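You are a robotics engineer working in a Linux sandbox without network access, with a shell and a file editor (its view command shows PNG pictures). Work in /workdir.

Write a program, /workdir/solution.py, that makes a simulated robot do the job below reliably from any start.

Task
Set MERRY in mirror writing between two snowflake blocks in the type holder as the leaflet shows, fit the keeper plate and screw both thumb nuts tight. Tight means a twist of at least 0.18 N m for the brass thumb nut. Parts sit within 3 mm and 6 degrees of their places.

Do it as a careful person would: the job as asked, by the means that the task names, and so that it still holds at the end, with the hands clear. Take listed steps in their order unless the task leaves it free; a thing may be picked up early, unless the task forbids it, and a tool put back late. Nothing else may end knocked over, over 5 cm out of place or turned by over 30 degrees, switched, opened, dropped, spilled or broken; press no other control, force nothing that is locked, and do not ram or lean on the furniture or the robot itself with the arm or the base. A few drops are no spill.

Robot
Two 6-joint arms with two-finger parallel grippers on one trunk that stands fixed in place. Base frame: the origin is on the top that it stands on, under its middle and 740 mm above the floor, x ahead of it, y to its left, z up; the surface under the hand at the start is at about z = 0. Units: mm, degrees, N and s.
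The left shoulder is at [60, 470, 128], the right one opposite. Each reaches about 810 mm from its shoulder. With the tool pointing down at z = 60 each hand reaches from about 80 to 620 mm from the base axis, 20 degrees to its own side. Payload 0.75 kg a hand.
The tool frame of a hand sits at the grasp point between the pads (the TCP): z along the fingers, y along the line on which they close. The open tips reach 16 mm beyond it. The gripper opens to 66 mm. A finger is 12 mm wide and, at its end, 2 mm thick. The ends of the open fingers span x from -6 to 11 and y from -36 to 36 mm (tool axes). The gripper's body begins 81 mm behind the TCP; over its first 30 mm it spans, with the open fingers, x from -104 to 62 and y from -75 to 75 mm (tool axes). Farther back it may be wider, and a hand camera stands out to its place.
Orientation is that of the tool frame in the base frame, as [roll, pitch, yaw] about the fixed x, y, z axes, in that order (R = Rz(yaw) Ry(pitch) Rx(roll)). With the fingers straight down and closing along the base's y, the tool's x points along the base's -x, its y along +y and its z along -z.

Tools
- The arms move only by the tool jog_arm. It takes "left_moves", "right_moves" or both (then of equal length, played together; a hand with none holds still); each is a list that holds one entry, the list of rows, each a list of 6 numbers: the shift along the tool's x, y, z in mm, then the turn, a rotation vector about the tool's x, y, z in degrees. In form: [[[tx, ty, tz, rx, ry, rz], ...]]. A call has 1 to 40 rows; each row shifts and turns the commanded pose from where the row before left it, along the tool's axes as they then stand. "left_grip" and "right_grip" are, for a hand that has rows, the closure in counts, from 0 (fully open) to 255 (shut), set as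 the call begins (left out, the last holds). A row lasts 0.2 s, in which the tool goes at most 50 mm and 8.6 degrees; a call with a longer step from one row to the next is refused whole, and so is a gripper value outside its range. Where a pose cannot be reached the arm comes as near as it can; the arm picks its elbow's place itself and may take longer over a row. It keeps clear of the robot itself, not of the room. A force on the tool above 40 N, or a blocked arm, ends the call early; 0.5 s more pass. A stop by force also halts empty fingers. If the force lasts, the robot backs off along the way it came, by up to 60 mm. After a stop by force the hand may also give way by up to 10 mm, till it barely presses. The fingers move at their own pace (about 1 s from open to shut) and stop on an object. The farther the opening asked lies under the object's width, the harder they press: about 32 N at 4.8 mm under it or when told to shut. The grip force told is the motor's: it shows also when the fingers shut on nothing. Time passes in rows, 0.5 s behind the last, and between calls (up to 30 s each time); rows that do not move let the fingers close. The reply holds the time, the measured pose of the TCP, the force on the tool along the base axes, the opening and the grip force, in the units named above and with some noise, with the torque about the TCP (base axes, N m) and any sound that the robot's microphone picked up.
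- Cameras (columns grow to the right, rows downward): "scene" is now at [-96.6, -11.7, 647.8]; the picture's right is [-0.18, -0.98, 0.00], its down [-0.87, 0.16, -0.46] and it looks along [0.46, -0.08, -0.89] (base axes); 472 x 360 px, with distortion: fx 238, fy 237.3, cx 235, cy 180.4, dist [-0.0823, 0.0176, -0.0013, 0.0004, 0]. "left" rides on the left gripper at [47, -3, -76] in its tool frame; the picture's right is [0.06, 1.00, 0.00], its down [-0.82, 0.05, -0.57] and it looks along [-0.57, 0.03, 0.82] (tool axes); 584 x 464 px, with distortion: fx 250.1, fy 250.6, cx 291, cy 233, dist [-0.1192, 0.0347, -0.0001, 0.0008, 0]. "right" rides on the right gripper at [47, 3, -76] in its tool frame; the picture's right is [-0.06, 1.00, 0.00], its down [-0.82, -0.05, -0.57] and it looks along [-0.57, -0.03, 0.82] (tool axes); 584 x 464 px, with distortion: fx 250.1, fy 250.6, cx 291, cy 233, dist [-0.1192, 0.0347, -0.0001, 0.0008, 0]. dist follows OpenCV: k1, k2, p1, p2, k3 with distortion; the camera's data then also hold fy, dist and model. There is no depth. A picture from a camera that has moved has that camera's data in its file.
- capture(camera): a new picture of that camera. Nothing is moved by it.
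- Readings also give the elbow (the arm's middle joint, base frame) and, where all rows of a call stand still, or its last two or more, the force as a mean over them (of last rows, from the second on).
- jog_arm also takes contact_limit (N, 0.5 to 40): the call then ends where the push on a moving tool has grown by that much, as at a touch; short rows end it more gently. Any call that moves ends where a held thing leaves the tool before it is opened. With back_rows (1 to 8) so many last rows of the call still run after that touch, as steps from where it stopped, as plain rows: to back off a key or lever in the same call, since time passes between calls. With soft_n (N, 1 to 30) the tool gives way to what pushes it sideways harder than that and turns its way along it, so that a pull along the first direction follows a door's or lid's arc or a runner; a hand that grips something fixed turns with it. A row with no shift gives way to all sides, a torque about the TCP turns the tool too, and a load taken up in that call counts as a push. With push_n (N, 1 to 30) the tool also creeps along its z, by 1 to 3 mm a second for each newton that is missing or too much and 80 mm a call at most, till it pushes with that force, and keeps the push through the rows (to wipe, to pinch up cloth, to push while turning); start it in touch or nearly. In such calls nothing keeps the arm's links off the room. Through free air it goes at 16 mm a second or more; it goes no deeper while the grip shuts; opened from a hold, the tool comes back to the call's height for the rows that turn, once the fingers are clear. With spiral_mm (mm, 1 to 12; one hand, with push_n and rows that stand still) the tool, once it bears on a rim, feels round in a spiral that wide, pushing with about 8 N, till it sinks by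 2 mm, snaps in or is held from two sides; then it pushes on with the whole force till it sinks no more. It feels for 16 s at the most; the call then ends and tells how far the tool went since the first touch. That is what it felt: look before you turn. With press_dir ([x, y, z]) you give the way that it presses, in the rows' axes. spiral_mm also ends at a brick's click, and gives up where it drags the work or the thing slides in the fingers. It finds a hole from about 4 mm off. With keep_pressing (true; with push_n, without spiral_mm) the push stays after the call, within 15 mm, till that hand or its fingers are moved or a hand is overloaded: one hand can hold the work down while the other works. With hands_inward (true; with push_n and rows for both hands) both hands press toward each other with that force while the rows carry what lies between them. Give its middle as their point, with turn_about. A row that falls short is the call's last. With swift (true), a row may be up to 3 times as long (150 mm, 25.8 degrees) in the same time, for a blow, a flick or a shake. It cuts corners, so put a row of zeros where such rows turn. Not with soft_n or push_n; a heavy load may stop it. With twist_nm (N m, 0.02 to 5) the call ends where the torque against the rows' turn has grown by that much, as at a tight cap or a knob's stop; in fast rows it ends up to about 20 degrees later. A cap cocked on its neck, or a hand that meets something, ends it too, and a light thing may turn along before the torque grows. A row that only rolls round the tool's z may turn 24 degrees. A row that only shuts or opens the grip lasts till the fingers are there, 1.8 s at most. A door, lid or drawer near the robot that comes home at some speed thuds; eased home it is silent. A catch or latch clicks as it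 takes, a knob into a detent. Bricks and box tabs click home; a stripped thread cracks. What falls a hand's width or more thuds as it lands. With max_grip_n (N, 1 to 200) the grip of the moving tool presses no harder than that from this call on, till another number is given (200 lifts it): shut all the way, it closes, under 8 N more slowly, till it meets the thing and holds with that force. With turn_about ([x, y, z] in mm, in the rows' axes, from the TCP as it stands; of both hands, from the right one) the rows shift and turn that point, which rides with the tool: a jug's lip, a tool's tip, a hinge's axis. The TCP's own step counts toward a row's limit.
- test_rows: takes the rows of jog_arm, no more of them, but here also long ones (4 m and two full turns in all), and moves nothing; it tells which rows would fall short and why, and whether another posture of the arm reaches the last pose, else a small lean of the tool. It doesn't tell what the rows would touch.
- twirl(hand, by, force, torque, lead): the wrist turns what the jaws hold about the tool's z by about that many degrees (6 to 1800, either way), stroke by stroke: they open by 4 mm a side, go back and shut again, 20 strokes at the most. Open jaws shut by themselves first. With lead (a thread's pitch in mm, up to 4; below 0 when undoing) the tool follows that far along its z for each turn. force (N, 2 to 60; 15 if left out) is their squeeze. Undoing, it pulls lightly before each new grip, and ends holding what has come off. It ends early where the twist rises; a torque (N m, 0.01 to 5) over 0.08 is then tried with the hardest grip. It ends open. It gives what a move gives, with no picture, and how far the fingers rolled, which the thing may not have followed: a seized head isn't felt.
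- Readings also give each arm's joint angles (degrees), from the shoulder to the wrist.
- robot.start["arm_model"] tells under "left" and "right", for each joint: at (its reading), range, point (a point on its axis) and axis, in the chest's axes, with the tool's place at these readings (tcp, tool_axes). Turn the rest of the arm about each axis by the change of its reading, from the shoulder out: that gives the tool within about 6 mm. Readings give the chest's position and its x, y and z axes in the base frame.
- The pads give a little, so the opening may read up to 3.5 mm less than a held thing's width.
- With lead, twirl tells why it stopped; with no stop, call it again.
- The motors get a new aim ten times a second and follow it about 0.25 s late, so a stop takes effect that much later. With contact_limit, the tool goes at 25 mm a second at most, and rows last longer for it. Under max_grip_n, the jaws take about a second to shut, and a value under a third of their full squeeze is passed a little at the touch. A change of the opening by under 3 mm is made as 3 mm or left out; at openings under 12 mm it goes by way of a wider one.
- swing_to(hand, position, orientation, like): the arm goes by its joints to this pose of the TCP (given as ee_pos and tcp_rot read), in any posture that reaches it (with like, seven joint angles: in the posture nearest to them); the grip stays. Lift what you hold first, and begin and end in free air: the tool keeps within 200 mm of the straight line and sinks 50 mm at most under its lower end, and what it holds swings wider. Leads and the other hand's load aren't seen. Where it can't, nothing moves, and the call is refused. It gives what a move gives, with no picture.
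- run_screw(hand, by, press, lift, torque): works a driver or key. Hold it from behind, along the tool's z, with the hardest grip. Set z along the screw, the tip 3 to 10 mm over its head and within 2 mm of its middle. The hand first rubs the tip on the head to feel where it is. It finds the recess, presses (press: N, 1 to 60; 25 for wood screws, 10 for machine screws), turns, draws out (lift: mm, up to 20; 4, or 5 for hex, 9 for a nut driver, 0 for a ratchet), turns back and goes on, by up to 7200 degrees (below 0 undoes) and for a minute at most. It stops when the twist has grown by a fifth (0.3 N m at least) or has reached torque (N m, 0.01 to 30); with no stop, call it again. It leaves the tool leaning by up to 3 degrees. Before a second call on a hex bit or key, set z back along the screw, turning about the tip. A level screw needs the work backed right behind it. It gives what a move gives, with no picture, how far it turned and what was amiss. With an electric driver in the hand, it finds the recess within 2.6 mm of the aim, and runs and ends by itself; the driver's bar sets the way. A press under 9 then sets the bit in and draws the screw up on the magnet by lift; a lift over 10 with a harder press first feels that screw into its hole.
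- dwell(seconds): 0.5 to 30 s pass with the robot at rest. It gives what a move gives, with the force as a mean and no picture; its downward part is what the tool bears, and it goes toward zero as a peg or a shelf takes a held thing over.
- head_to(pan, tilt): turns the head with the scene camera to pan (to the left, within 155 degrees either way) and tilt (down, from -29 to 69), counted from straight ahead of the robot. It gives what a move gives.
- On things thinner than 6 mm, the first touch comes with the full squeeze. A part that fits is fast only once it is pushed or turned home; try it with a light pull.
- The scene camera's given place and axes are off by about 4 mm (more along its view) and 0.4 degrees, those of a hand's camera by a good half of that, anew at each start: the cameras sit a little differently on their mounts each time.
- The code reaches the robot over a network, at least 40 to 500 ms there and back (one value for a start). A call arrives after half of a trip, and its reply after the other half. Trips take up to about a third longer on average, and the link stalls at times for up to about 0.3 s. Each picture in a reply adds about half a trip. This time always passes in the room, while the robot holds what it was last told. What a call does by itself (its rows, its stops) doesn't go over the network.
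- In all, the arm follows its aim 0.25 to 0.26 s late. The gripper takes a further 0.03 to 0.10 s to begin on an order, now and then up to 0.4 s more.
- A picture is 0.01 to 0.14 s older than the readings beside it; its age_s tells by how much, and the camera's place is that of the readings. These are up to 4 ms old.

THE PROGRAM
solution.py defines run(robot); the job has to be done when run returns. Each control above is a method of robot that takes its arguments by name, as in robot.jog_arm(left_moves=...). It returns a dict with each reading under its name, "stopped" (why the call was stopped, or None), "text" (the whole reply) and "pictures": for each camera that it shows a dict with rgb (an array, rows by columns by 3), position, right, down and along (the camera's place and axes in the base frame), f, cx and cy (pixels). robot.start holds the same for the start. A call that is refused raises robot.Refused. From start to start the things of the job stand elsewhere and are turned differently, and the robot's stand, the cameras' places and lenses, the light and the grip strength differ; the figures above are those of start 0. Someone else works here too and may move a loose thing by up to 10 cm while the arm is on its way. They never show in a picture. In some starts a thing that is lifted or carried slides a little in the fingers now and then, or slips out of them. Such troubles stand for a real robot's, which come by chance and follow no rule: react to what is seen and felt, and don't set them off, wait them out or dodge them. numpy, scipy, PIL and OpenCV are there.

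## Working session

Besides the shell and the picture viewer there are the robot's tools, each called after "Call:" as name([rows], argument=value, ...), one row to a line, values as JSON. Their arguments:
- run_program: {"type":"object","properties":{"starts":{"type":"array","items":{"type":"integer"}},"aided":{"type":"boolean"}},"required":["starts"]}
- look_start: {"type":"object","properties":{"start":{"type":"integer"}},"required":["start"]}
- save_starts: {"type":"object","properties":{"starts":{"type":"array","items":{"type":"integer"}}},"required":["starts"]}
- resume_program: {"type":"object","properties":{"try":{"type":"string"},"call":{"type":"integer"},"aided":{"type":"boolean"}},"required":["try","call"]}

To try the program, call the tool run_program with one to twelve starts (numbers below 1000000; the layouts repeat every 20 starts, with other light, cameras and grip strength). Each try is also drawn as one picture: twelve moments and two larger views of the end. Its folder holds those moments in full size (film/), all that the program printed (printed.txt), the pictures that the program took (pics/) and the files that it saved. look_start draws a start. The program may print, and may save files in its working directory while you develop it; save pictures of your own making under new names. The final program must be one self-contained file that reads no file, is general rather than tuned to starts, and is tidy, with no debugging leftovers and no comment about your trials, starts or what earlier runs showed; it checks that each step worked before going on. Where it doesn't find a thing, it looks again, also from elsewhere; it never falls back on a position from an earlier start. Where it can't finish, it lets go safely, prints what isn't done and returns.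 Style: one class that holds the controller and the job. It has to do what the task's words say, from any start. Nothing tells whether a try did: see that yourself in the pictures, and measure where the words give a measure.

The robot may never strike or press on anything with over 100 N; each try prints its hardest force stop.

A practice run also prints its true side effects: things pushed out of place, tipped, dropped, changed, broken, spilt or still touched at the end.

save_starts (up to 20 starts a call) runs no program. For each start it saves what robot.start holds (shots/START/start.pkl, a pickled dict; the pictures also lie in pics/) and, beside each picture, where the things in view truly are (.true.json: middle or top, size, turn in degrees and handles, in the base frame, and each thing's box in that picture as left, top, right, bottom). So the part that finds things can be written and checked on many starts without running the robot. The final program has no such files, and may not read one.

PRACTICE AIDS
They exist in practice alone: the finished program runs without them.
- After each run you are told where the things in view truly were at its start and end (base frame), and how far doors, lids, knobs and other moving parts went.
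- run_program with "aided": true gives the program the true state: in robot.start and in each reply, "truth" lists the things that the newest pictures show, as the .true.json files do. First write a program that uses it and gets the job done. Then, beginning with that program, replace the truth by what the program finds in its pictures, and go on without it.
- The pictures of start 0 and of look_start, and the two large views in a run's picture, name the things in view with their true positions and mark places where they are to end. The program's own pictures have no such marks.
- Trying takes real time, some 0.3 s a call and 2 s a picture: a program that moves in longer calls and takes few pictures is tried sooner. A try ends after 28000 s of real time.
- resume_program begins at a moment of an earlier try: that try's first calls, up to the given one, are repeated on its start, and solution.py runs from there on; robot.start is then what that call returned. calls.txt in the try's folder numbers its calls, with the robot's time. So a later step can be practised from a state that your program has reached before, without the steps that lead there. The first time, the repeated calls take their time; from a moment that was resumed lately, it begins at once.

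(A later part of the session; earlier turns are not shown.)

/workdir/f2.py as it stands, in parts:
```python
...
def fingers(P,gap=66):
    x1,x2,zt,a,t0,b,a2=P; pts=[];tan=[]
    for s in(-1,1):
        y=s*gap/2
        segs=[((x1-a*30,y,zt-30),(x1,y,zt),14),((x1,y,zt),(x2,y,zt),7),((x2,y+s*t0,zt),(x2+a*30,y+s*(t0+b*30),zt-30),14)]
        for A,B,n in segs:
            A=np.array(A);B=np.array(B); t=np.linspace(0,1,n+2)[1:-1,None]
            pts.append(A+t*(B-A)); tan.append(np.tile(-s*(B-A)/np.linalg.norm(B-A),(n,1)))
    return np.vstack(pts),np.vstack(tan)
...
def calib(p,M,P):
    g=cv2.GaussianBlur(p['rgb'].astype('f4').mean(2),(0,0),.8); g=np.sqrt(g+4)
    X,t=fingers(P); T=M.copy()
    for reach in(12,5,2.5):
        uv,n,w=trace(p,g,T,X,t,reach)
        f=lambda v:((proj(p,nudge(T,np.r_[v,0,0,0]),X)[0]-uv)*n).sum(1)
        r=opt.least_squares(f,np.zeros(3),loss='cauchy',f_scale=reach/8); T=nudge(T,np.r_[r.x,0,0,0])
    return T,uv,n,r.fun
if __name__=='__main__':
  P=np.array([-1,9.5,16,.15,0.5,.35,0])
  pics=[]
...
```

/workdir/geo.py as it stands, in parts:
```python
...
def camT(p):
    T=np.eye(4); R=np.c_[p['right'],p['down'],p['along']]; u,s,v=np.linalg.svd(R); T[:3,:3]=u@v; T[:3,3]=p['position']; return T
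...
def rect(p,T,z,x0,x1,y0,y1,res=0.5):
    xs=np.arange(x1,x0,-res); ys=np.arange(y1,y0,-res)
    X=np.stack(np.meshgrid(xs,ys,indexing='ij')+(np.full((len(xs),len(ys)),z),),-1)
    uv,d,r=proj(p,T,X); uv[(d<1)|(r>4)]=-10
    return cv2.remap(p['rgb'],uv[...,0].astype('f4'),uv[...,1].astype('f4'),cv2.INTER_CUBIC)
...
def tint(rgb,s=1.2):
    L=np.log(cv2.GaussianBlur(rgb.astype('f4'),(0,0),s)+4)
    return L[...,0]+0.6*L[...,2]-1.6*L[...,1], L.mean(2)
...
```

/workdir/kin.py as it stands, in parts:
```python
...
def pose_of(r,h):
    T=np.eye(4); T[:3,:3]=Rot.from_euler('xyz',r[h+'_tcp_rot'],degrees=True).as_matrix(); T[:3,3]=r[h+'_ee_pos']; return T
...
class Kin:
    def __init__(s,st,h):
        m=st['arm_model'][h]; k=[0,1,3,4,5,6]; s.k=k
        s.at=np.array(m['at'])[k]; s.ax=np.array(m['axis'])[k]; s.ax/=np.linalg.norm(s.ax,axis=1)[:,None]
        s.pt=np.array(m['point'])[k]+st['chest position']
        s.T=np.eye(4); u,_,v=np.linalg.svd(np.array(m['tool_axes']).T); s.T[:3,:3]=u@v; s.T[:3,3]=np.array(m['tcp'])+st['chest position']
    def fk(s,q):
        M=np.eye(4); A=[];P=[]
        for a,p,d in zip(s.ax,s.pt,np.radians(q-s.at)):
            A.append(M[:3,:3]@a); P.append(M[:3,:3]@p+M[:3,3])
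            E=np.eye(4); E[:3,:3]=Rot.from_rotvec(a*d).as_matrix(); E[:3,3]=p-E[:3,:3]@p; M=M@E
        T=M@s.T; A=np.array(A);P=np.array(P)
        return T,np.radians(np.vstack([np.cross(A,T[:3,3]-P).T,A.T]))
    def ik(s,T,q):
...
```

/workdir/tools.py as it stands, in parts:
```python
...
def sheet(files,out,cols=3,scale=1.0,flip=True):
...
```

View /workdir/tmp/a.png

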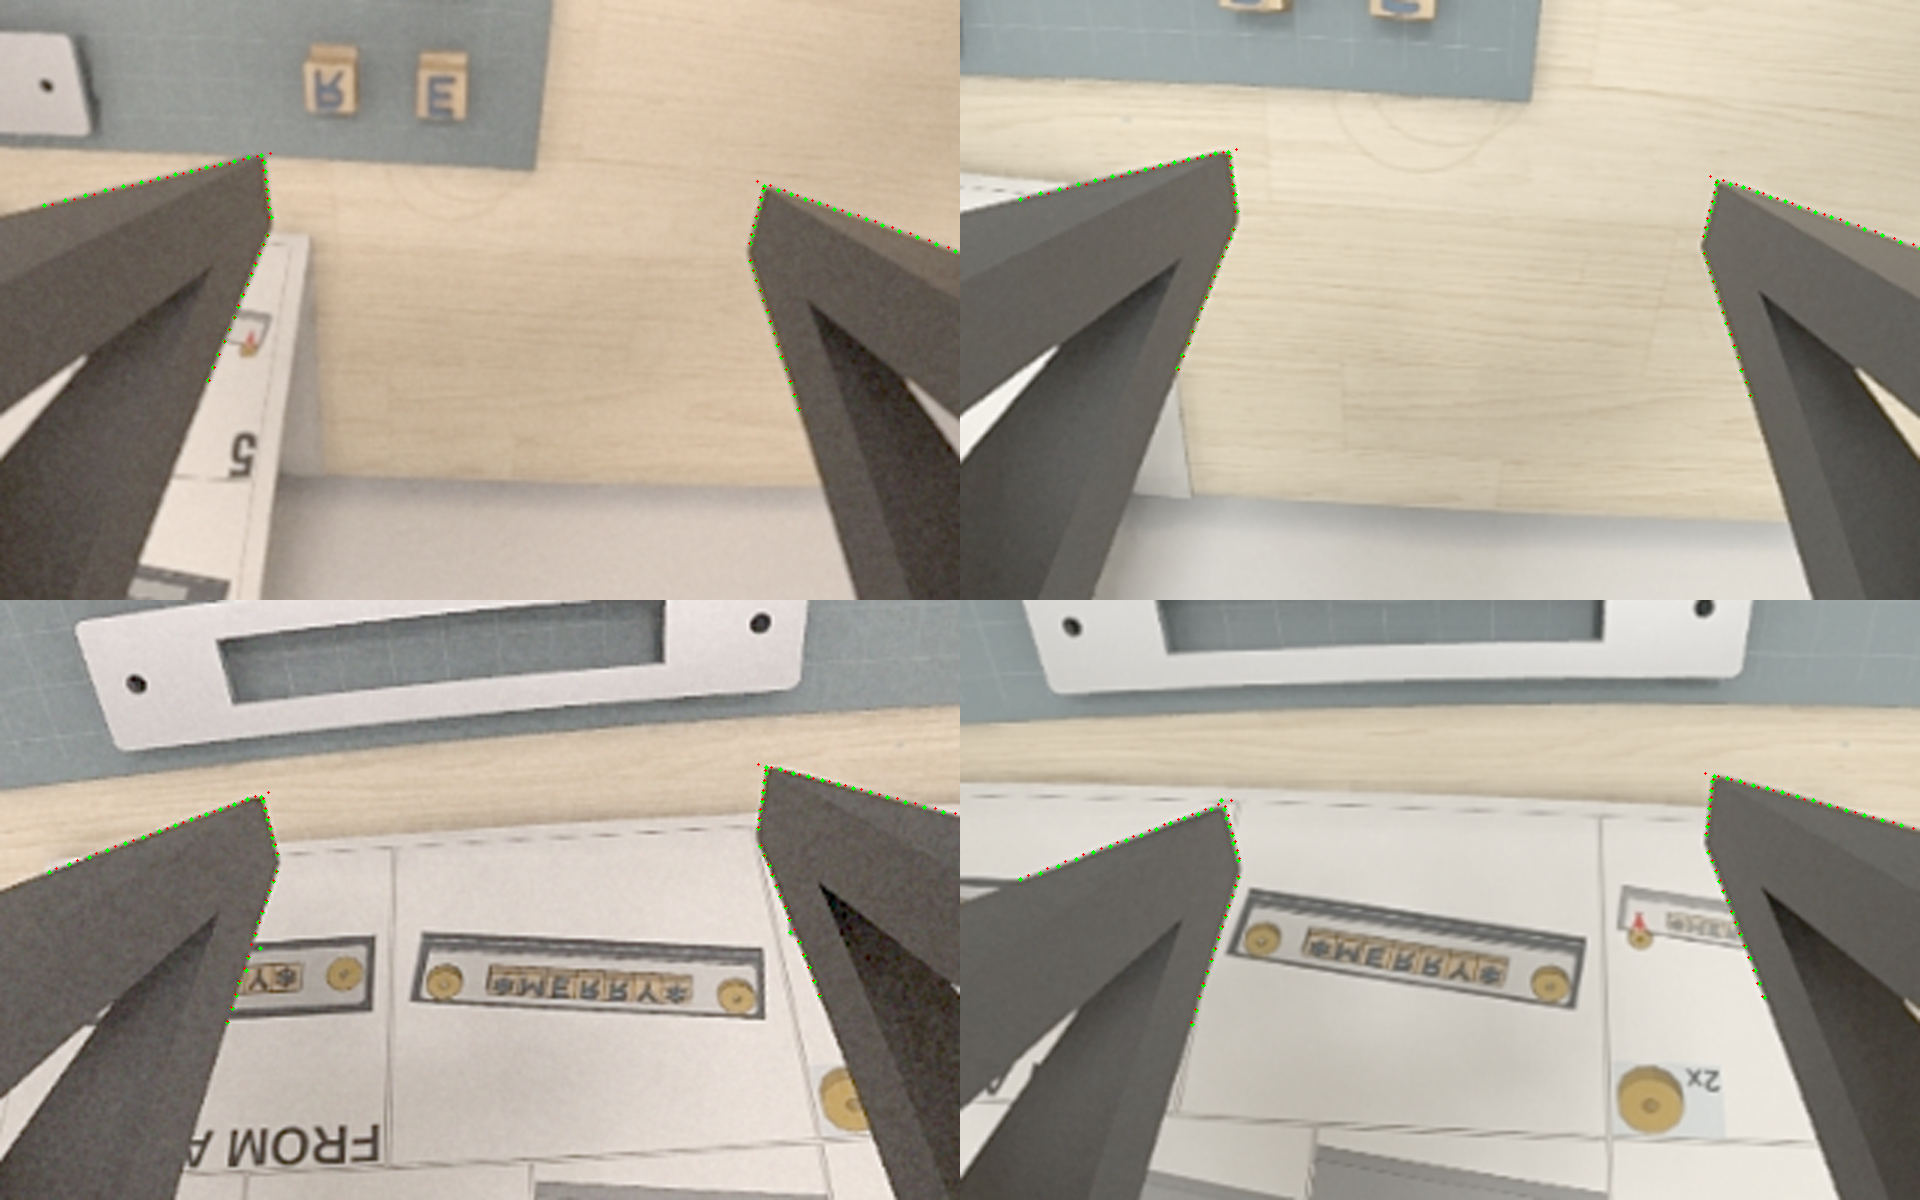

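```bash
cd /workdir && python3 - <<'E'
import re
s=open('f2.py').read()
s=s.replace("x1,x2,zt,a,t0,b,a2=P;","x1,x2,zt,a,t0,b,a2=P; a2=.08; x2=9;").replace("(x2+a*30,y+s*(t0+b*30)","(x2+a2*30,y+s*(t0+b*30)").replace("P=np.array([-1,9.5,16,.15,0.5,.35,0])","P=np.array([-.9,9,16.1,.18,0.5,.55,0])")
open('f2.py','w').write(s)
E
python3 f2.py | head -5
cat > f3.py <<'E'
from f2 import *
D=pickle.load(open('tmp/D.pkl','rb'))
import sys
P=np.array(eval(sys.argv[1]))
def err(A,B): return np.r_[A[:3,3]-B[:3,3],np.degrees(Rot.from_matrix(A[:3,:3]@B[:3,:3].T).as_rotvec())]
E={k:[] for k in('joint','world','mixed')}
for s in D:
  st=pickle.load(open(f'runs/005_start{s}/log.pkl','rb'))[0]
  for h in('left','right'):
    K=Kin(st,h); V=[d for d in D[s] if d[1]==h]
    Ms=[calib(d[2],np.linalg.inv(pose_of(d[4],h))@camT(d[2]),P)[0] for d in V]
    M0=np.linalg.inv(pose_of(V[0][4],h))@camT(V[0][2])
    M=Ms[0].copy(); M[:3,3]=np.median([m[:3,3] for m in Ms],0)
    print(s,h,M[:3,3]-M0[:3,3],np.median(np.abs([m[:3,3]-M[:3,3] for m in Ms]),0))
    tr=[];rd=[];dq=[];qs=[]
    for tag,_,p,T,r,_,b in V:
        U=T@np.linalg.inv(M); U[:2,3]+=b[:2]; R=pose_of(r,h); q=K.ik(R,r[h+'_joint angles']); tr.append(U);rd.append(R);qs.append(q);dq.append(K.ik(U,q)-q)
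        if s in(8,) : print('   ',tag[:8],err(U,R),dq[-1])
    for i in range(1,len(V)):
        E['joint'].append(err(K.fk(qs[i]+dq[i-1])[0],tr[i]))
        E['world'].append(err(tr[i-1]@np.linalg.inv(rd[i-1])@rd[i],tr[i]))
        U=rd[i].copy(); U[:3,3]+=tr[i-1][:3,3]-rd[i-1][:3,3]; U[:3,:3]=tr[i-1][:3,:3]@rd[i-1][:3,:3].T@U[:3,:3]; E['mixed'].append(err(U,tr[i]))
    k=[i for i,d in enumerate(V) if d[0]=='stud']
    def f(v):
        N=np.eye(4);N[:2,3]=v[6:8];N[:3,:3]=Rot.from_rotvec(np.radians([v[8],v[9],0])).as_matrix()
        return np.concatenate([err(K.fk(qs[i]+v[:6])[0]@N,tr[i])*[1,1,1,3,3,3] for i in k])
    r=opt.least_squares(f,np.r_[dq[k[0]],0,0,0,0]); print('  axis',r.x[6:],abs(r.fun).max())
for k in E: print(k,np.median(np.abs(E[k]),0),np.percentile(np.abs(E[k]),90,0))
E
python3 f3.py "[-.9,9,16.1,.18,-.5,.6,0]"
```

```text
[-1.57  9.   15.62  0.17 -0.05  0.69 -0.  ] 0.1442491032542537
[-1.58  9.   15.45  0.17 -0.21  0.79 -0.  ] 0.19502200555071808
[-1.62  9.   15.48  0.17 -1.44  0.87 -0.  ] 0.13249625645404345
[-1.76  9.   15.51  0.17 -2.1   0.88 -0.  ] 0.1331759741149145
[-0.68  0.73 -0.59  0.09  0.01  0.01] [-0.5  -0.23  0.38 -0.15 -0.04 -0.11] [2.28 1.18 2.32 0.17 0.18 0.17]
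2 left [ 1.9   1.16 -1.87] [0.13 0.12 0.6 ]
  axis [-0.18  0.01  0.07 -0.19] 0.5134035212450385
2 right [ 0.83  1.4  -2.88] [0.25 0.05 0.69]
  axis [-0.52  0.24 -0.16 -0.1 ] 0.40689265340071756
5 left [ 3.53  0.1  -4.72] [0.16 0.04 0.84]
  axis [-0.19 -0.12 -0.04 -0.33] 0.294946903776859
5 right [-1.47  0.27  0.99] [0.11 0.06 0.55]
  axis [-0.14  0.15  0.1  -0.26] 0.24734968660375328
8 left [-0.13  1.32 -5.47] [0.12 0.07 0.35]
    survey [-0.96 -1.47 -2.34 -0.22 -0.02  0.8 ] [ 0.07 -0.06  0.55  0.37 -0.87  0.56]
    survey90 [ 0.01 -0.68 -1.59 -0.35  0.2   1.02] [ 0.05 -0.03  0.46  0.33 -0.81  0.73]
    snowflak [ 1.13 -1.25 -2.29 -0.12  0.2   0.96] [ 0.02  0.43 -0.03  0.14 -0.57  0.8 ]
    letter m [-0.78 -0.09 -2.1  -0.12  0.12  0.85] [ 0.27  0.15  0.39 -0.04 -0.78  1.05]
    letter e [ 1.32 -0.81 -2.66 -0.13  0.26  0.87] [-0.04  0.48 -0.02  0.29 -0.51  0.54]
    letter r [-1.23 -0.77 -1.97 -0.19  0.24  0.83] [ 0.24  0.2   0.25  0.05 -0.67  1.  ]
    letter r [ 1.62 -0.75 -1.52 -0.18  0.25  0.89] [-0.11  0.35 -0.13  0.24 -0.32  0.6 ]
    letter y [-0.89 -0.13 -2.21 -0.13  0.13  0.93] [ 0.21  0.09  0.46  0.15 -0.81  0.88]
    snowflak [-1.07 -0.96 -2.3  -0.13 -0.12  0.82] [ 0.18 -0.02  0.49  0.2  -0.9   0.7 ]
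    letter n [ 0.5  -0.44 -1.96 -0.18  0.15  0.99] [-0.01  0.22  0.24  0.31 -0.68  0.63]
    letter l [-0.34 -0.75 -1.85 -0.08  0.17  0.81] [ 0.16  0.23  0.17  0.07 -0.56  0.85]
    holder [ 0.02 -1.18 -1.72 -0.11  0.28  0.78] [ 0.05  0.26 -0.03  0.08 -0.33  0.8 ]
    holder [-0.01 -1.52 -2.6  -0.14  0.37  0.75] [ 0.01  0.43 -0.28  0.15 -0.24  0.76]
    stud [-0.33  0.61 -2.33  0.11  0.18  0.75] [-0.05  0.13  0.25  0.14 -0.22  0.65]
    stud [-0.72 -0.17 -2.31 -0.37 -0.06  0.56] [ 0.04 -0.11  0.64  0.11 -0.89  0.57]
    stud [-1.23 -0.45 -2.6  -0.56  0.18  0.69] [-0.01 -0.13  0.73  0.42 -1.03  0.55]
  axis [-0.41 -0.41  0.04 -0.31] 0.3165179014992163
8 right [ 1.21 -0.01 -3.43] [0.08 0.08 0.66]
    nuts [ 1.19 -2.48 -1.85 -0.86 -0.27  2.86] [ 0.49  0.55 -0.28 -1.43  0.48 -1.96]
    nut [ 2.05 -1.67 -1.93 -1.43 -0.53  3.33] [ 0.43  0.62 -0.29 -1.69  0.22 -1.94]
    nut [ 1.84 -2.15 -1.48 -1.26 -0.43  3.38] [ 0.29  0.56 -0.21 -1.43  0.37 -2.24]
    plate [ 2.19 -0.46 -1.74 -1.43 -0.84  2.84] [ 0.28  0.78 -1.03 -1.4   1.   -2.06]
    plate [ 0.98 -0.85 -2.18 -1.47 -0.76  3.04] [ 0.32  0.66 -0.79 -1.42  0.96 -2.07]
    holder [ 1.6  -1.25 -1.16 -1.28 -0.98  3.02] [ 0.21  0.51 -0.69 -1.3   1.04 -2.22]
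    stud [ 2.99 -2.83 -1.21 -1.4  -0.52  3.01] [ 0.03  0.5  -0.39 -1.34  0.79 -2.4 ]
    stud [ 3.12 -1.76 -1.23 -1.3  -0.54  3.1 ] [ 0.1   0.6  -0.52 -1.32  0.71 -2.42]
    stud [ 2.57 -2.   -1.14 -1.02 -0.69  3.12] [ 0.13  0.32 -0.17 -1.3   0.32 -2.4 ]
  axis [-0.41  0.3   0.1  -0.12] 0.3574285803386331
12 left [-2.85  0.44  1.78] [0.18 0.03 0.8 ]
  axis [-0.98 -0.25  0.24 -0.27] 0.28375489027132517
12 right [ 3.47 -0.12 -0.9 ] [0.05 0.05 0.07]
  axis [-0.01  0.4  -0.14 -0.11] 0.148643842827285
13 left [-4.05  3.8   3.39] [0.15 0.12 0.18]
  axis [-1.49 -0.06 -0.14 -0.11] 0.7027114536066108
13 right [ 0.96  0.57 -3.7 ] [0.11 0.06 0.74]
  axis [-0.34  0.32 -0.12 -0.32] 0.34785599040125703
14 left [ 4.05  1.06 -6.81] [0.04 0.11 0.16]
  axis [-0.46 -0.27  0.09 -0.27] 0.4730815869023104
14 right [ 1.53 -2.16  2.7 ] [0.12 0.08 0.35]
  axis [-0.54  0.29 -0.16 -0.17] 0.2862075827506229
joint [0.74 0.92 0.47 0.11 0.09 0.06] [1.93 2.5  1.56 0.35 0.28 0.15]
world [1.67 1.72 1.38 0.25 0.2  0.15] [5.34 7.83 6.71 1.07 0.66 0.63]
mixed [0.97 0.88 0.62 0.25 0.2  0.15] [2.35 2.42 2.18 1.07 0.66 0.63]
```

```bash
cd /workdir && python3 - <<'E'
s=open('f2.py').read()
s=s.replace("a2=.08; x2=9;","a2=a;t0=0;").replace("P=np.array([-.9,9,16.1,.18,0.5,.55,0])","P=np.array([-.93,9.3,16.1,.18,0,.51,0])")
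open('f2.py','w').write(s)
E
python3 f2.py | head -5
python3 f3.py "[-.93,9.3,16.1,.18,0,.51,0]" | grep -v '^    '
```

```text
[-0.83  9.33 16.33  0.18 -0.    0.52  0.  ] 0.09811929819669506
[-0.75  9.41 16.41  0.18 -0.    0.52  0.  ] 0.09641043413184514
[-0.67  9.49 16.48  0.18 -0.    0.52  0.  ] 0.09616696776141034
[-0.59  9.57 16.56  0.18  0.    0.52 -0.  ] 0.09629417492824721
[ 0.31  0.67  0.4   0.09  0.08 -0.05] [ 0.46 -0.26  1.33 -0.2   0.06 -0.07] [2.08 1.14 2.37 0.2  0.11 0.15]
2 left [ 2.38  1.07 -0.4 ] [0.07 0.08 0.22]
  axis [-0.66  0.09  0.07 -0.19] 0.5152948557989987
2 right [ 1.45  1.47 -1.42] [0.17 0.06 0.05]
  axis [-1.15  0.16 -0.16 -0.1 ] 0.4091199593677004
5 left [ 4.02  0.06 -3.07] [0.06 0.08 0.05]
  axis [-0.68 -0.08 -0.04 -0.33] 0.29498487326147255
5 right [-1.05  0.3   2.71] [0.08 0.06 0.11]
  axis [-0.56  0.13  0.1  -0.26] 0.24862398051456078
8 left [ 0.31  1.33 -3.15] [0.06 0.07 0.2 ]
  axis [-0.84 -0.42  0.04 -0.31] 0.3169663173851319
8 right [ 1.63  0.06 -1.55] [0.07 0.06 0.14]
  axis [-0.83  0.23  0.1  -0.12] 0.35779860592747614
12 left [-2.78  0.43  2.57] [0.04 0.05 0.17]
  axis [-1.06 -0.23  0.24 -0.27] 0.28185970949576244
12 right [ 3.97 -0.04  0.32] [0.06 0.04 0.07]
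  axis [-0.51  0.32 -0.14 -0.11] 0.14923193433518636
13 left [-4.11  3.77  3.46] [0.06 0.17 0.16]
  axis [-1.43 -0.04 -0.14 -0.11] 0.702679985447844
13 right [ 1.48  0.65 -1.67] [0.06 0.06 0.16]
  axis [-0.85  0.24 -0.12 -0.32] 0.34875089466385134
14 left [ 4.5   0.94 -5.55] [0.05 0.08 0.15]
  axis [-0.92 -0.15  0.09 -0.27] 0.4751135236105597
14 right [ 1.84 -2.16  3.22] [0.08 0.06 0.09]
  axis [-0.85  0.29 -0.16 -0.17] 0.2865414061008657
joint [0.79 1.04 0.42 0.11 0.09 0.07] [1.95 2.43 1.24 0.34 0.28 0.17]
world [1.62 1.67 1.34 0.25 0.2  0.15] [5.29 7.9  6.7  1.07 0.66 0.63]
mixed [0.98 0.96 0.61 0.25 0.2  0.15] [2.46 2.37 2.21 1.07 0.66 0.63]
```

```bash
cd /workdir && cat > n1.py <<'E'
from geo import *; import tools
D=pickle.load(open('tmp/D.pkl','rb'))
ims=[];pl=[]
for s in D:
  for i in (16,17,18):
    tag,h,p,T,r,truth,b=D[s][i]
    for t in [t for t in truth if 'nut' in t['name']]:
      x,y=np.array(t['centre'][:2])-b[:2]
      ims.append(cv2.cvtColor(rect(p,T,23,x-24,x+24,y-24,y+24,0.2),cv2.COLOR_RGB2BGR))
  while len(ims)%6: ims.append(np.zeros_like(ims[0]))
  for i in (19,20):
    tag,h,p,T,r,truth,b=D[s][i]
    pl.append(cv2.cvtColor(rect(p,T,25,60,150,-190,110,0.35),cv2.COLOR_RGB2BGR))
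tools.sheet(ims,'tmp/a.png',6,1,False); tools.sheet(pl,'tmp/b.png',2,1,False)
E
python3 n1.py
```

```text
(no output)
```

View /workdir/tmp/a.png

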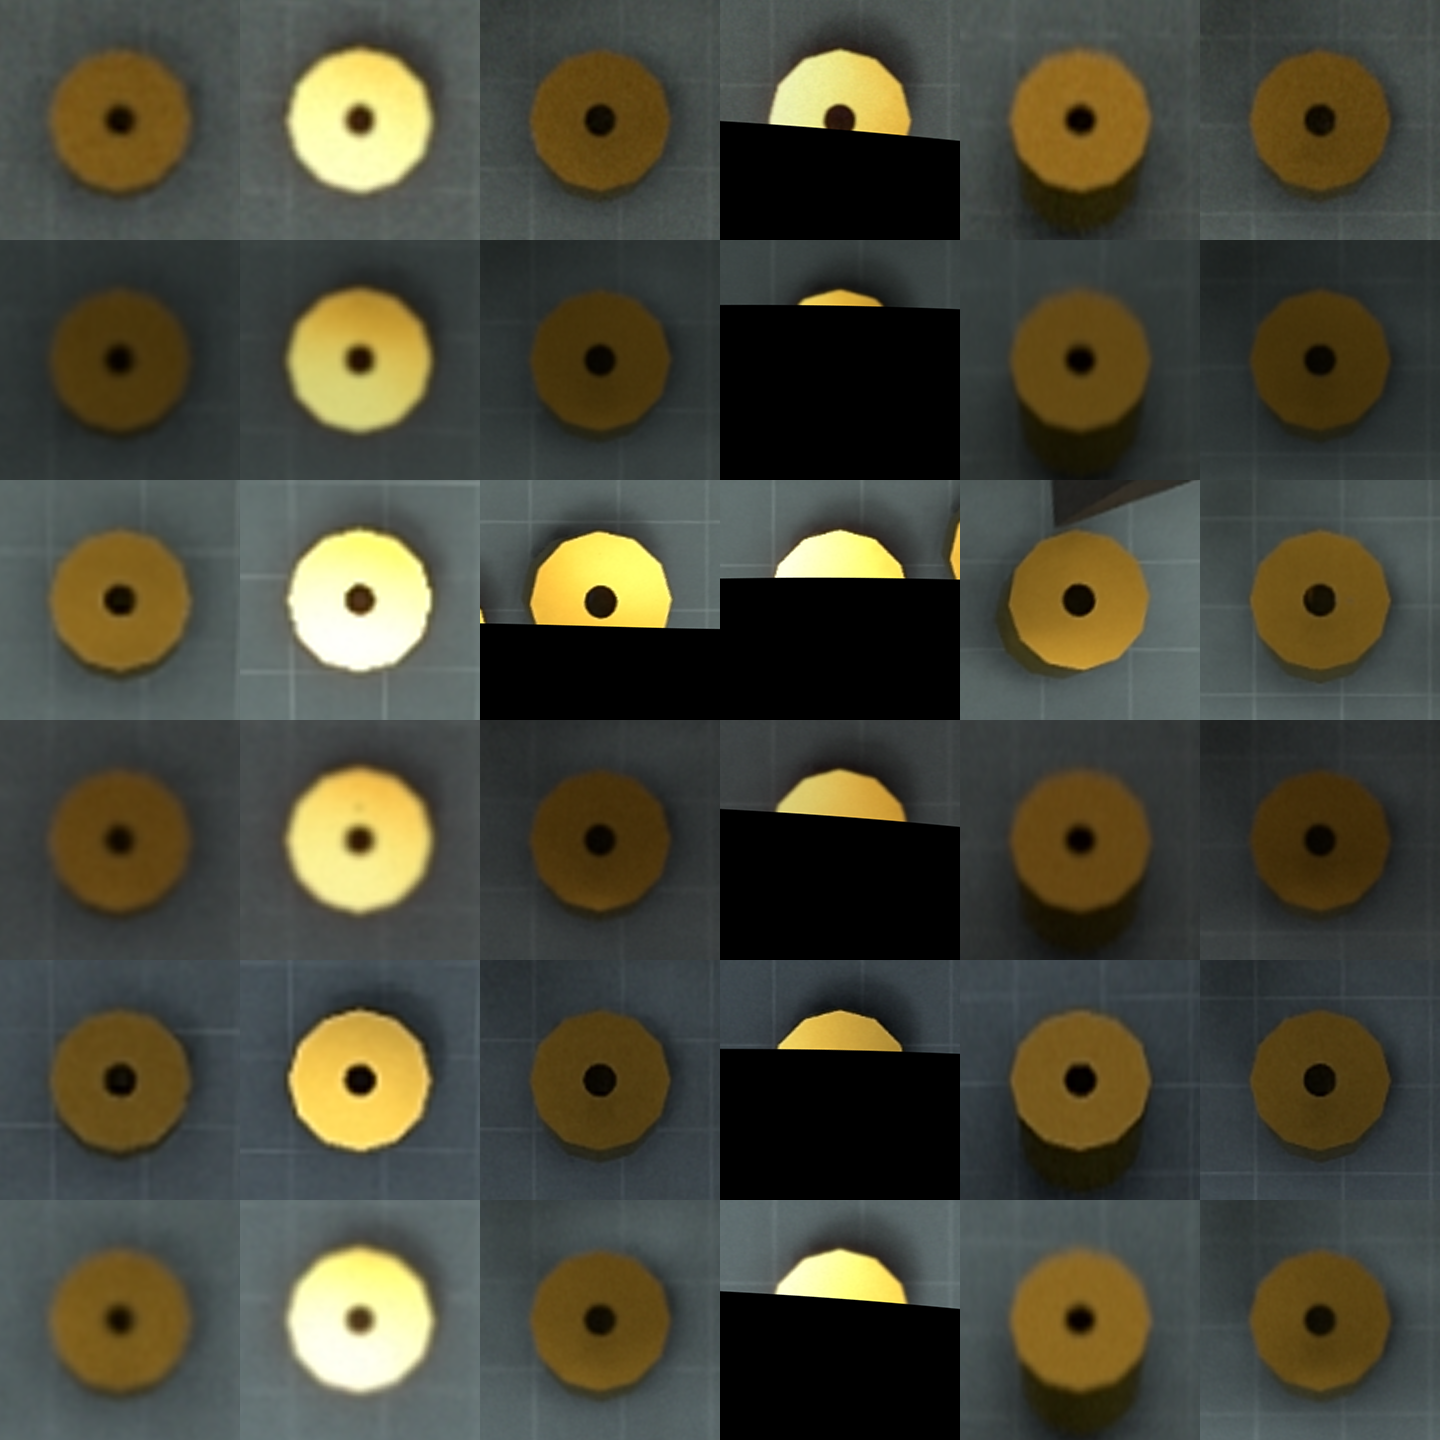

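View /workdir/tmp/b.png

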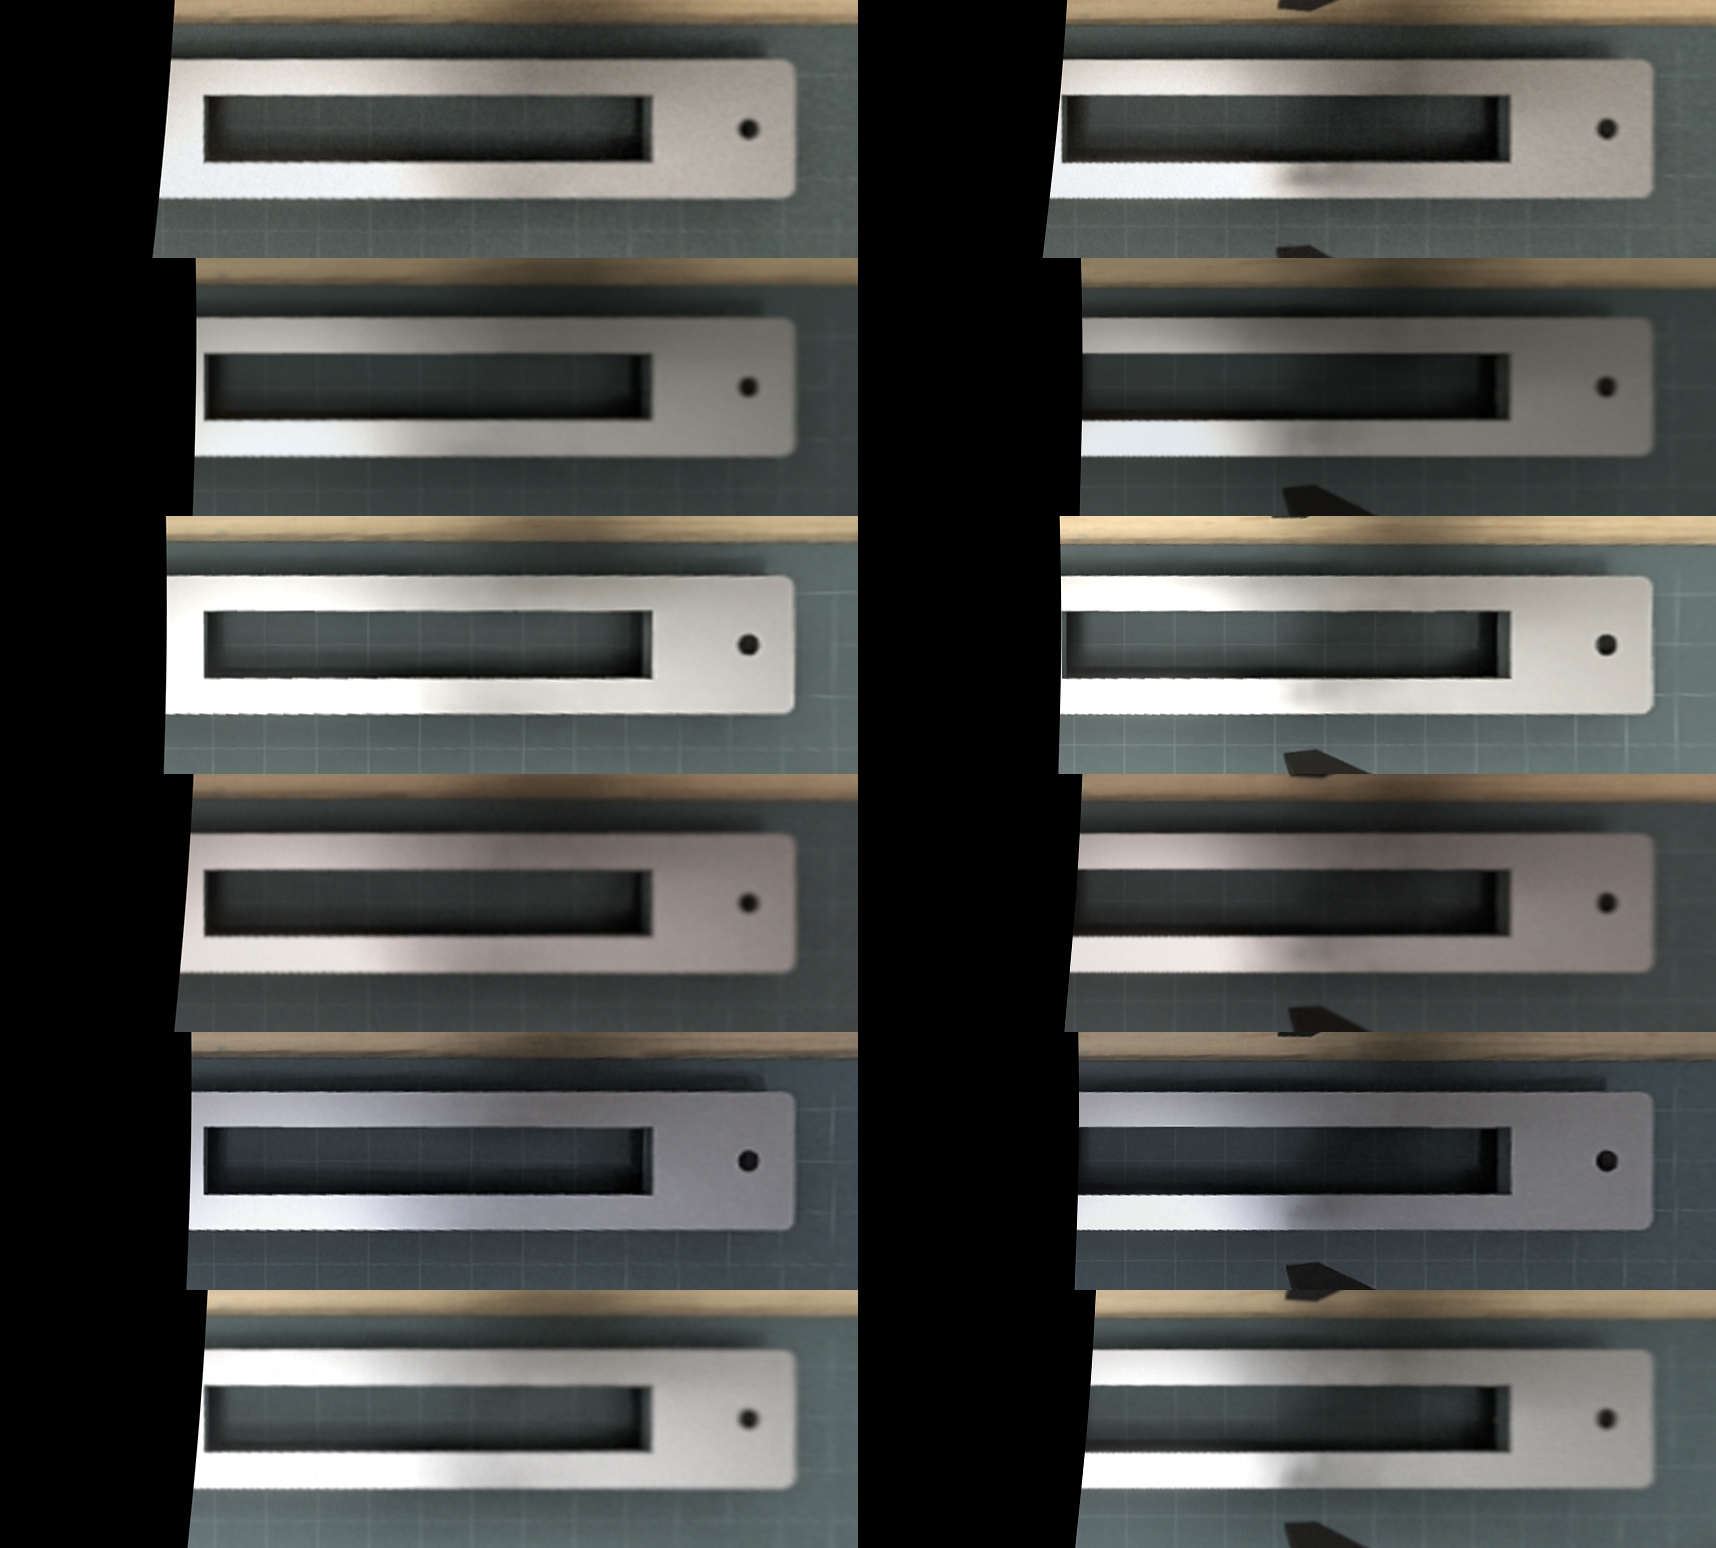

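```bash
mkdir -p /workdir/src && cd /workdir && cat > src/a_head.py <<'E'
"""Set MERRY in mirror writing in the type holder, fit the keeper plate, tighten both thumb nuts.

Poses are 4 x 4 matrices in mm and degrees. Unless a name says otherwise they are given in the
board frame: its origin lies on the table under the middle of the holder, x points away from the
robot and y runs along the holder. A part's own frame has its origin in the middle of its underside.
The hand cameras fix themselves on the grid that is printed on the board's mat.
"""
from types import SimpleNamespace

import cv2
import numpy as np
from scipy import ndimage
from scipy.spatial.transform import Rotation

# The board and the holder.
MAT_HALF, MAT_Z = np.array([145.0, 310.0]), 8.0
GRID_PITCH, GRID_ORIGIN = 20.0, np.array([4.8, 0.0])
HOLDER_HALF, RIM_Z, FLOOR_Z = np.array([32.0, 135.0]), 19.4, 14.0
STUD_Y, STUD_TOP, THREAD_PITCH = 111.5, 44.0, 1.0

# The parts.
BODY_HALF, FOOT_HALF = np.array([11.0, 10.8]), np.array([15.0, 10.8])
FOOT_TOP, FACE_TOP, GLYPH_TOP = 5.0, 20.3, 23.0
PLATE_HALF, WINDOW_HALF = np.array([24.0, 128.0]), np.array([12.0, 78.5])
PLATE_THICK, HOLE_RADIUS, REST_Z = 5.0, 3.75, 20.0
NUT_RADIUS, NUT_BORE, NUT_HEIGHT = 14.0, 3.2, 15.0

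# The mirrored letters as strokes through points (right, up) on a block's face.
STROKES = {
    "M": [[(-7, -7.3), (-7, 7.3), (0, -2.9), (7, 7.3), (7, -7.3)]],
    "E": [[(-4.9, 7.3), (4.9, 7.3), (4.9, -7.3), (-4.9, -7.3)], [(4.9, 0), (-3.2, 0)]],
    "R": [[(4.6, -7.3), (4.6, 7.3), (-1.9, 7.3), (-5.3, 4.8), (-5.3, 1.9), (-2.2, 0), (4.6, 0)],
          [(-0.5, 0), (-5.8, -7.3)]],
    "Y": [[(-5.8, 7.3), (0, 0), (5.8, 7.3)], [(0, 0), (0, -7.3)]],
    "N": [[(-5.6, 7.3), (-5.6, -7.3), (5.6, 7.3), (5.6, -7.3)]],
    "L": [[(4.2, 7.3), (4.2, -7.3), (-5, -7.3)]],
}
SNOWFLAKE = "snowflake"
LINE = [SNOWFLAKE, "M", "E", "R", "R", "Y", SNOWFLAKE]

# A finger in the tool frame: its tip's height and ends, and how it grows per mm behind the tip.
TIP_Z, TIP_X, WIDENS, THICKENS = 15.8, (-1.7, 8.5), 0.18, 0.52
FULL_GAP = 66.0


def frame(position=(0, 0, 0), turn=(0, 0, 0)):
    """The pose with this position and this rotation vector."""
    pose = np.eye(4)
    pose[:3, :3] = cv2.Rodrigues(np.radians(np.asarray(turn, float)))[0]
    pose[:3, 3] = position
    return pose


def upright(x, y, z, yaw=0.0):
    return frame((x, y, z), (0, 0, yaw))


def downward(position, yaw, tilt=0.0):
    """A tool pose with the fingers down, tilted so that the camera swings over the tips."""
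    return frame(position, (0, 0, yaw)) @ frame(turn=(0, 180 + tilt, 0))


def nudged(pose, shift=(0, 0, 0), turn=(0, 0, 0)):
    """The pose shifted, and turned about its own origin, along the axes it is given in."""
    moved = frame(pose[:3, 3] + shift, turn)
    moved[:3, :3] = moved[:3, :3] @ pose[:3, :3]
    return moved


def offset(pose, goal):
    """The shift and turn that nudge a pose onto a goal, as six numbers."""
    turn = Rotation.from_matrix(goal[:3, :3] @ pose[:3, :3].T).as_rotvec(degrees=True)
    return np.r_[goal[:3, 3] - pose[:3, 3], turn]


def placed(pose, points):
    return np.asarray(points, float) @ pose[:3, :3].T + pose[:3, 3]


def yaw_of(pose):
    return np.degrees(np.arctan2(pose[1, 0] - pose[0, 1], pose[0, 0] + pose[1, 1]))


def lean_of(pose):
    return np.degrees(np.arccos(np.clip(pose[2, 2], -1, 1)))


def wrapped(value, period=360.0):
    return (value + period / 2) % period - period / 2


def outside(points, half):
    """How far points lie outside a centred rectangle; below zero inside."""
    return np.maximum(np.abs(points[..., 0]) - half[0], np.abs(points[..., 1]) - half[1])


def outline(corners, z, spacing):
    """Points along a closed polygon at height z, with their tangents."""
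    points, tangents = [], []
    for start, end in zip(corners, np.roll(corners, -1, axis=0)):
        length = np.linalg.norm(end - start)
        shares = np.linspace(0, 1, int(length / spacing) + 3)[1:-1, None]
        points.append(start + shares * (end - start))
        tangents.append(np.tile((end - start) / length, (len(shares), 1)))
    points, tangents = np.vstack(points), np.vstack(tangents)
    return np.c_[points, np.full(len(points), z)], np.c_[tangents, np.zeros(len(points))]


def rectangle(half):
    return np.array([(1, 1), (-1, 1), (-1, -1), (1, -1)]) * half


def polygon(radius, sides):
    angles = np.arange(sides) * 2 * np.pi / sides
    return radius * np.c_[np.cos(angles), np.sin(angles)]


def plane(low, high, step):
    """A grid of (x, y) points, x along the rows."""
    axes = [np.arange(a, b + step / 2, step) for a, b in zip(low, high)]
    return np.stack(np.meshgrid(*axes, indexing="ij"), axis=-1)


def settle(pose, misfit, spread, scale, anchor=None, rounds=6):
    """Robust least squares on a pose, held to its anchor by the spread of each of its six freedoms."""
    anchor = pose if anchor is None else anchor
    spread = np.asarray(spread, float)
    free = np.flatnonzero(spread)
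    for _ in range(rounds):
        now = misfit(pose)
        slopes = np.array([(misfit(pose @ frame(step[:3], step[3:])) - now) / 0.05
                           for step in 0.05 * np.eye(6)[free]])
        weights = 1 / (scale ** 2 + now ** 2)
        pull = offset(np.eye(4), np.linalg.inv(pose) @ anchor)[free]
        hold = 1 / spread[free] ** 2
        step = np.zeros(6)
        step[free] = np.linalg.solve((slopes * weights) @ slopes.T + np.diag(hold),
                                     hold * pull - slopes @ (weights * now))
        pose = pose @ frame(step[:3], step[3:])
        if np.abs(step).max() < 0.01:
            break
    return pose

E
cat > src/b_vision.py <<'E'
    # ------------------------------------------------------------------ pictures

    def view_of(self, picture):
        """A picture with its lens, and its camera's pose in the base frame as the robot gives it."""
        pose = frame(picture["position"])
        axes = np.c_[picture["right"], picture["down"], picture["along"]]
        pose[:3, :3] = Rotation.from_matrix(axes).as_matrix()
        rgb = picture["rgb"].astype(np.float32)
        lens = np.array([[picture["f"], 0, picture["cx"]],
                         [0, picture["fy"], picture["cy"]], [0, 0, 1]])
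        view = SimpleNamespace(rgb=rgb, lens=lens, bend=np.array(picture["dist"], float), pose=pose,
                               hidden=np.zeros(rgb.shape[:2], np.uint8))
        soft = cv2.GaussianBlur(rgb, (0, 0), 0.7)
        view.red = np.sqrt(soft[..., 0] + 8)
        view.warmth = (soft[..., 0] - soft[..., 2]) / (soft[..., 0] + soft[..., 2] + 20)
        logs = np.log(cv2.GaussianBlur(rgb, (0, 0), 1.2) + 4)
        view.tint, view.light = logs @ np.float32([1, -1.6, 0.6]), logs.mean(axis=2)
        return view

    @staticmethod
    def pixels(view, points):
        """Where points show in the picture; those beside or behind the camera land far outside."""
        local = (points - view.pose[:3, 3]) @ view.pose[:3, :3]
        depth = np.maximum(local[..., 2], 1e-3)
        x, y = np.clip(local[..., 0] / depth, -9, 9), np.clip(local[..., 1] / depth, -9, 9)
        k1, k2, p1, p2, k3 = view.bend
        r = x * x + y * y
        gain = 1 + r * (k1 + r * (k2 + r * k3))
        bent = np.stack([x * gain + 2 * p1 * x * y + p2 * (r + 2 * x * x),
                         y * gain + 2 * p2 * x * y + p1 * (r + 2 * y * y)], axis=-1)
        return bent * np.diag(view.lens)[:2] + view.lens[:2, 2]

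    @staticmethod
    def rays(view, pixels):
        """The directions, in the camera's frame, in which these pixels look."""
        flat = cv2.undistortPointsIter(np.asarray(pixels, float).reshape(-1, 1, 2), view.lens,
                                       view.bend, None, None, (3, 20, 1e-6)).reshape(-1, 2)
        return np.c_[flat, np.ones(len(flat))]

    @staticmethod
    def landing(camera, rays, z):
        """The (x, y) at which a camera's rays meet the level z."""
        ways = rays @ camera[:3, :3].T
        return camera[:2, 3] + ways[:, :2] * ((z - camera[2, 3]) / np.minimum(ways[:, 2:], -1e-3))

    @staticmethod
    def shows(view, pixels):
        """Which pixels lie in the picture and not behind a finger."""
        rows, columns = view.hidden.shape
        u, v = np.moveaxis(np.clip(pixels, 0, (columns - 1, rows - 1)).astype(int), -1, 0)
        return (u > 2) & (u < columns - 3) & (v > 2) & (v < rows - 3) & (view.hidden[v, u] == 0)

    def from_above(self, view, channel, grid, z):
        """A channel of the picture on a level grid of points, and where it can be trusted."""
        pixels = self.pixels(view, np.dstack([grid, np.full(grid.shape[:2], z)])).astype(np.float32)
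        steep = np.linalg.norm(grid - view.pose[:2, 3], axis=-1) < 1.5 * (view.pose[2, 3] - z)
        return cv2.remap(channel, pixels, None, cv2.INTER_LINEAR), self.shows(view, pixels) & steep

    def hide_fingers(self, view, arm):
        tool = view.pose @ np.linalg.inv(arm.mount)
        for side in (-1, 1):
            rings = [[(x + way * (WIDENS * back + 0.5), side * (arm.gap / 2 + y), TIP_Z + 0.5 - back)
                      for x, way in zip(TIP_X, (-1, 1)) for y in (0, 2 + THICKENS * back)]
                     for back in range(0, 71, 10)]
            pixels = self.pixels(view, placed(tool, rings)).round().astype(np.int32)
            for lower, upper in zip(pixels, pixels[1:]):
                cv2.fillConvexPoly(view.hidden, cv2.convexHull(np.vstack([lower, upper])), 1)

    def fit_edges(self, view, pose, edges, spread, reaches, channel=None):
        """Pull a pose onto edges that are brighter to the left of their tangents, seen from the camera.

        Gives the pose and the share of the edge points in view that lie on such an edge.
        """
        channel = view.red if channel is None else channel
        anchor = pose
        for reach in reaches:
            seen = self.shows(view, self.pixels(view, placed(pose, edges[0])))
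            if seen.sum() < 12:
                return pose, 0.0
            points, tangents = edges[0][seen], edges[1][seen]
            starts = self.pixels(view, placed(pose, points))
            along = self.pixels(view, placed(pose, points + 0.1 * tangents)) - starts
            normals = along[:, ::-1] * (1, -1) / np.linalg.norm(along, axis=1, keepdims=True)
            steps = np.arange(-reach - 1, reach + 1.1, 0.5)
            samples = (starts[:, None] + steps[:, None] * normals[:, None]).astype(np.float32)
            profile = cv2.remap(channel, samples, None, cv2.INTER_CUBIC,
                                borderMode=cv2.BORDER_REPLICATE)
            rise = profile[:, 2:] - profile[:, :-2]
            best = 1 + (rise * (1 - 0.4 * (steps[1:-1] / reach) ** 2))[:, 1:-1].argmax(axis=1)
            before, peak, after = (rise[np.arange(len(best)), best + i] for i in (-1, 0, 1))
            between = (before - after) / np.minimum(2 * (before - 2 * peak + after), -1e-6)
            found = starts + normals * (steps[best + 1] + 0.5 * np.clip(between, -1, 1))[:, None]
            sharp = peak > max(0.1, 0.25 * np.median(peak))

            def misfit(trial):
                return ((self.pixels(view, placed(trial, points)) - found) * normals).sum(axis=1)[sharp]

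            pose = settle(pose, misfit, spread, reach / 8, anchor)
        return pose, (np.abs(misfit(pose)) < 0.8).sum() / len(points)

    def calibrate(self, arm, view):
        """Find from the open fingers' outlines how the camera really sits on its hand."""
        points, tangents = [], []
        for side in (-1, 1):
            y = side * FULL_GAP / 2
            corners = np.array([(TIP_X[0] - 30 * WIDENS, y, TIP_Z - 30), (TIP_X[0], y, TIP_Z),
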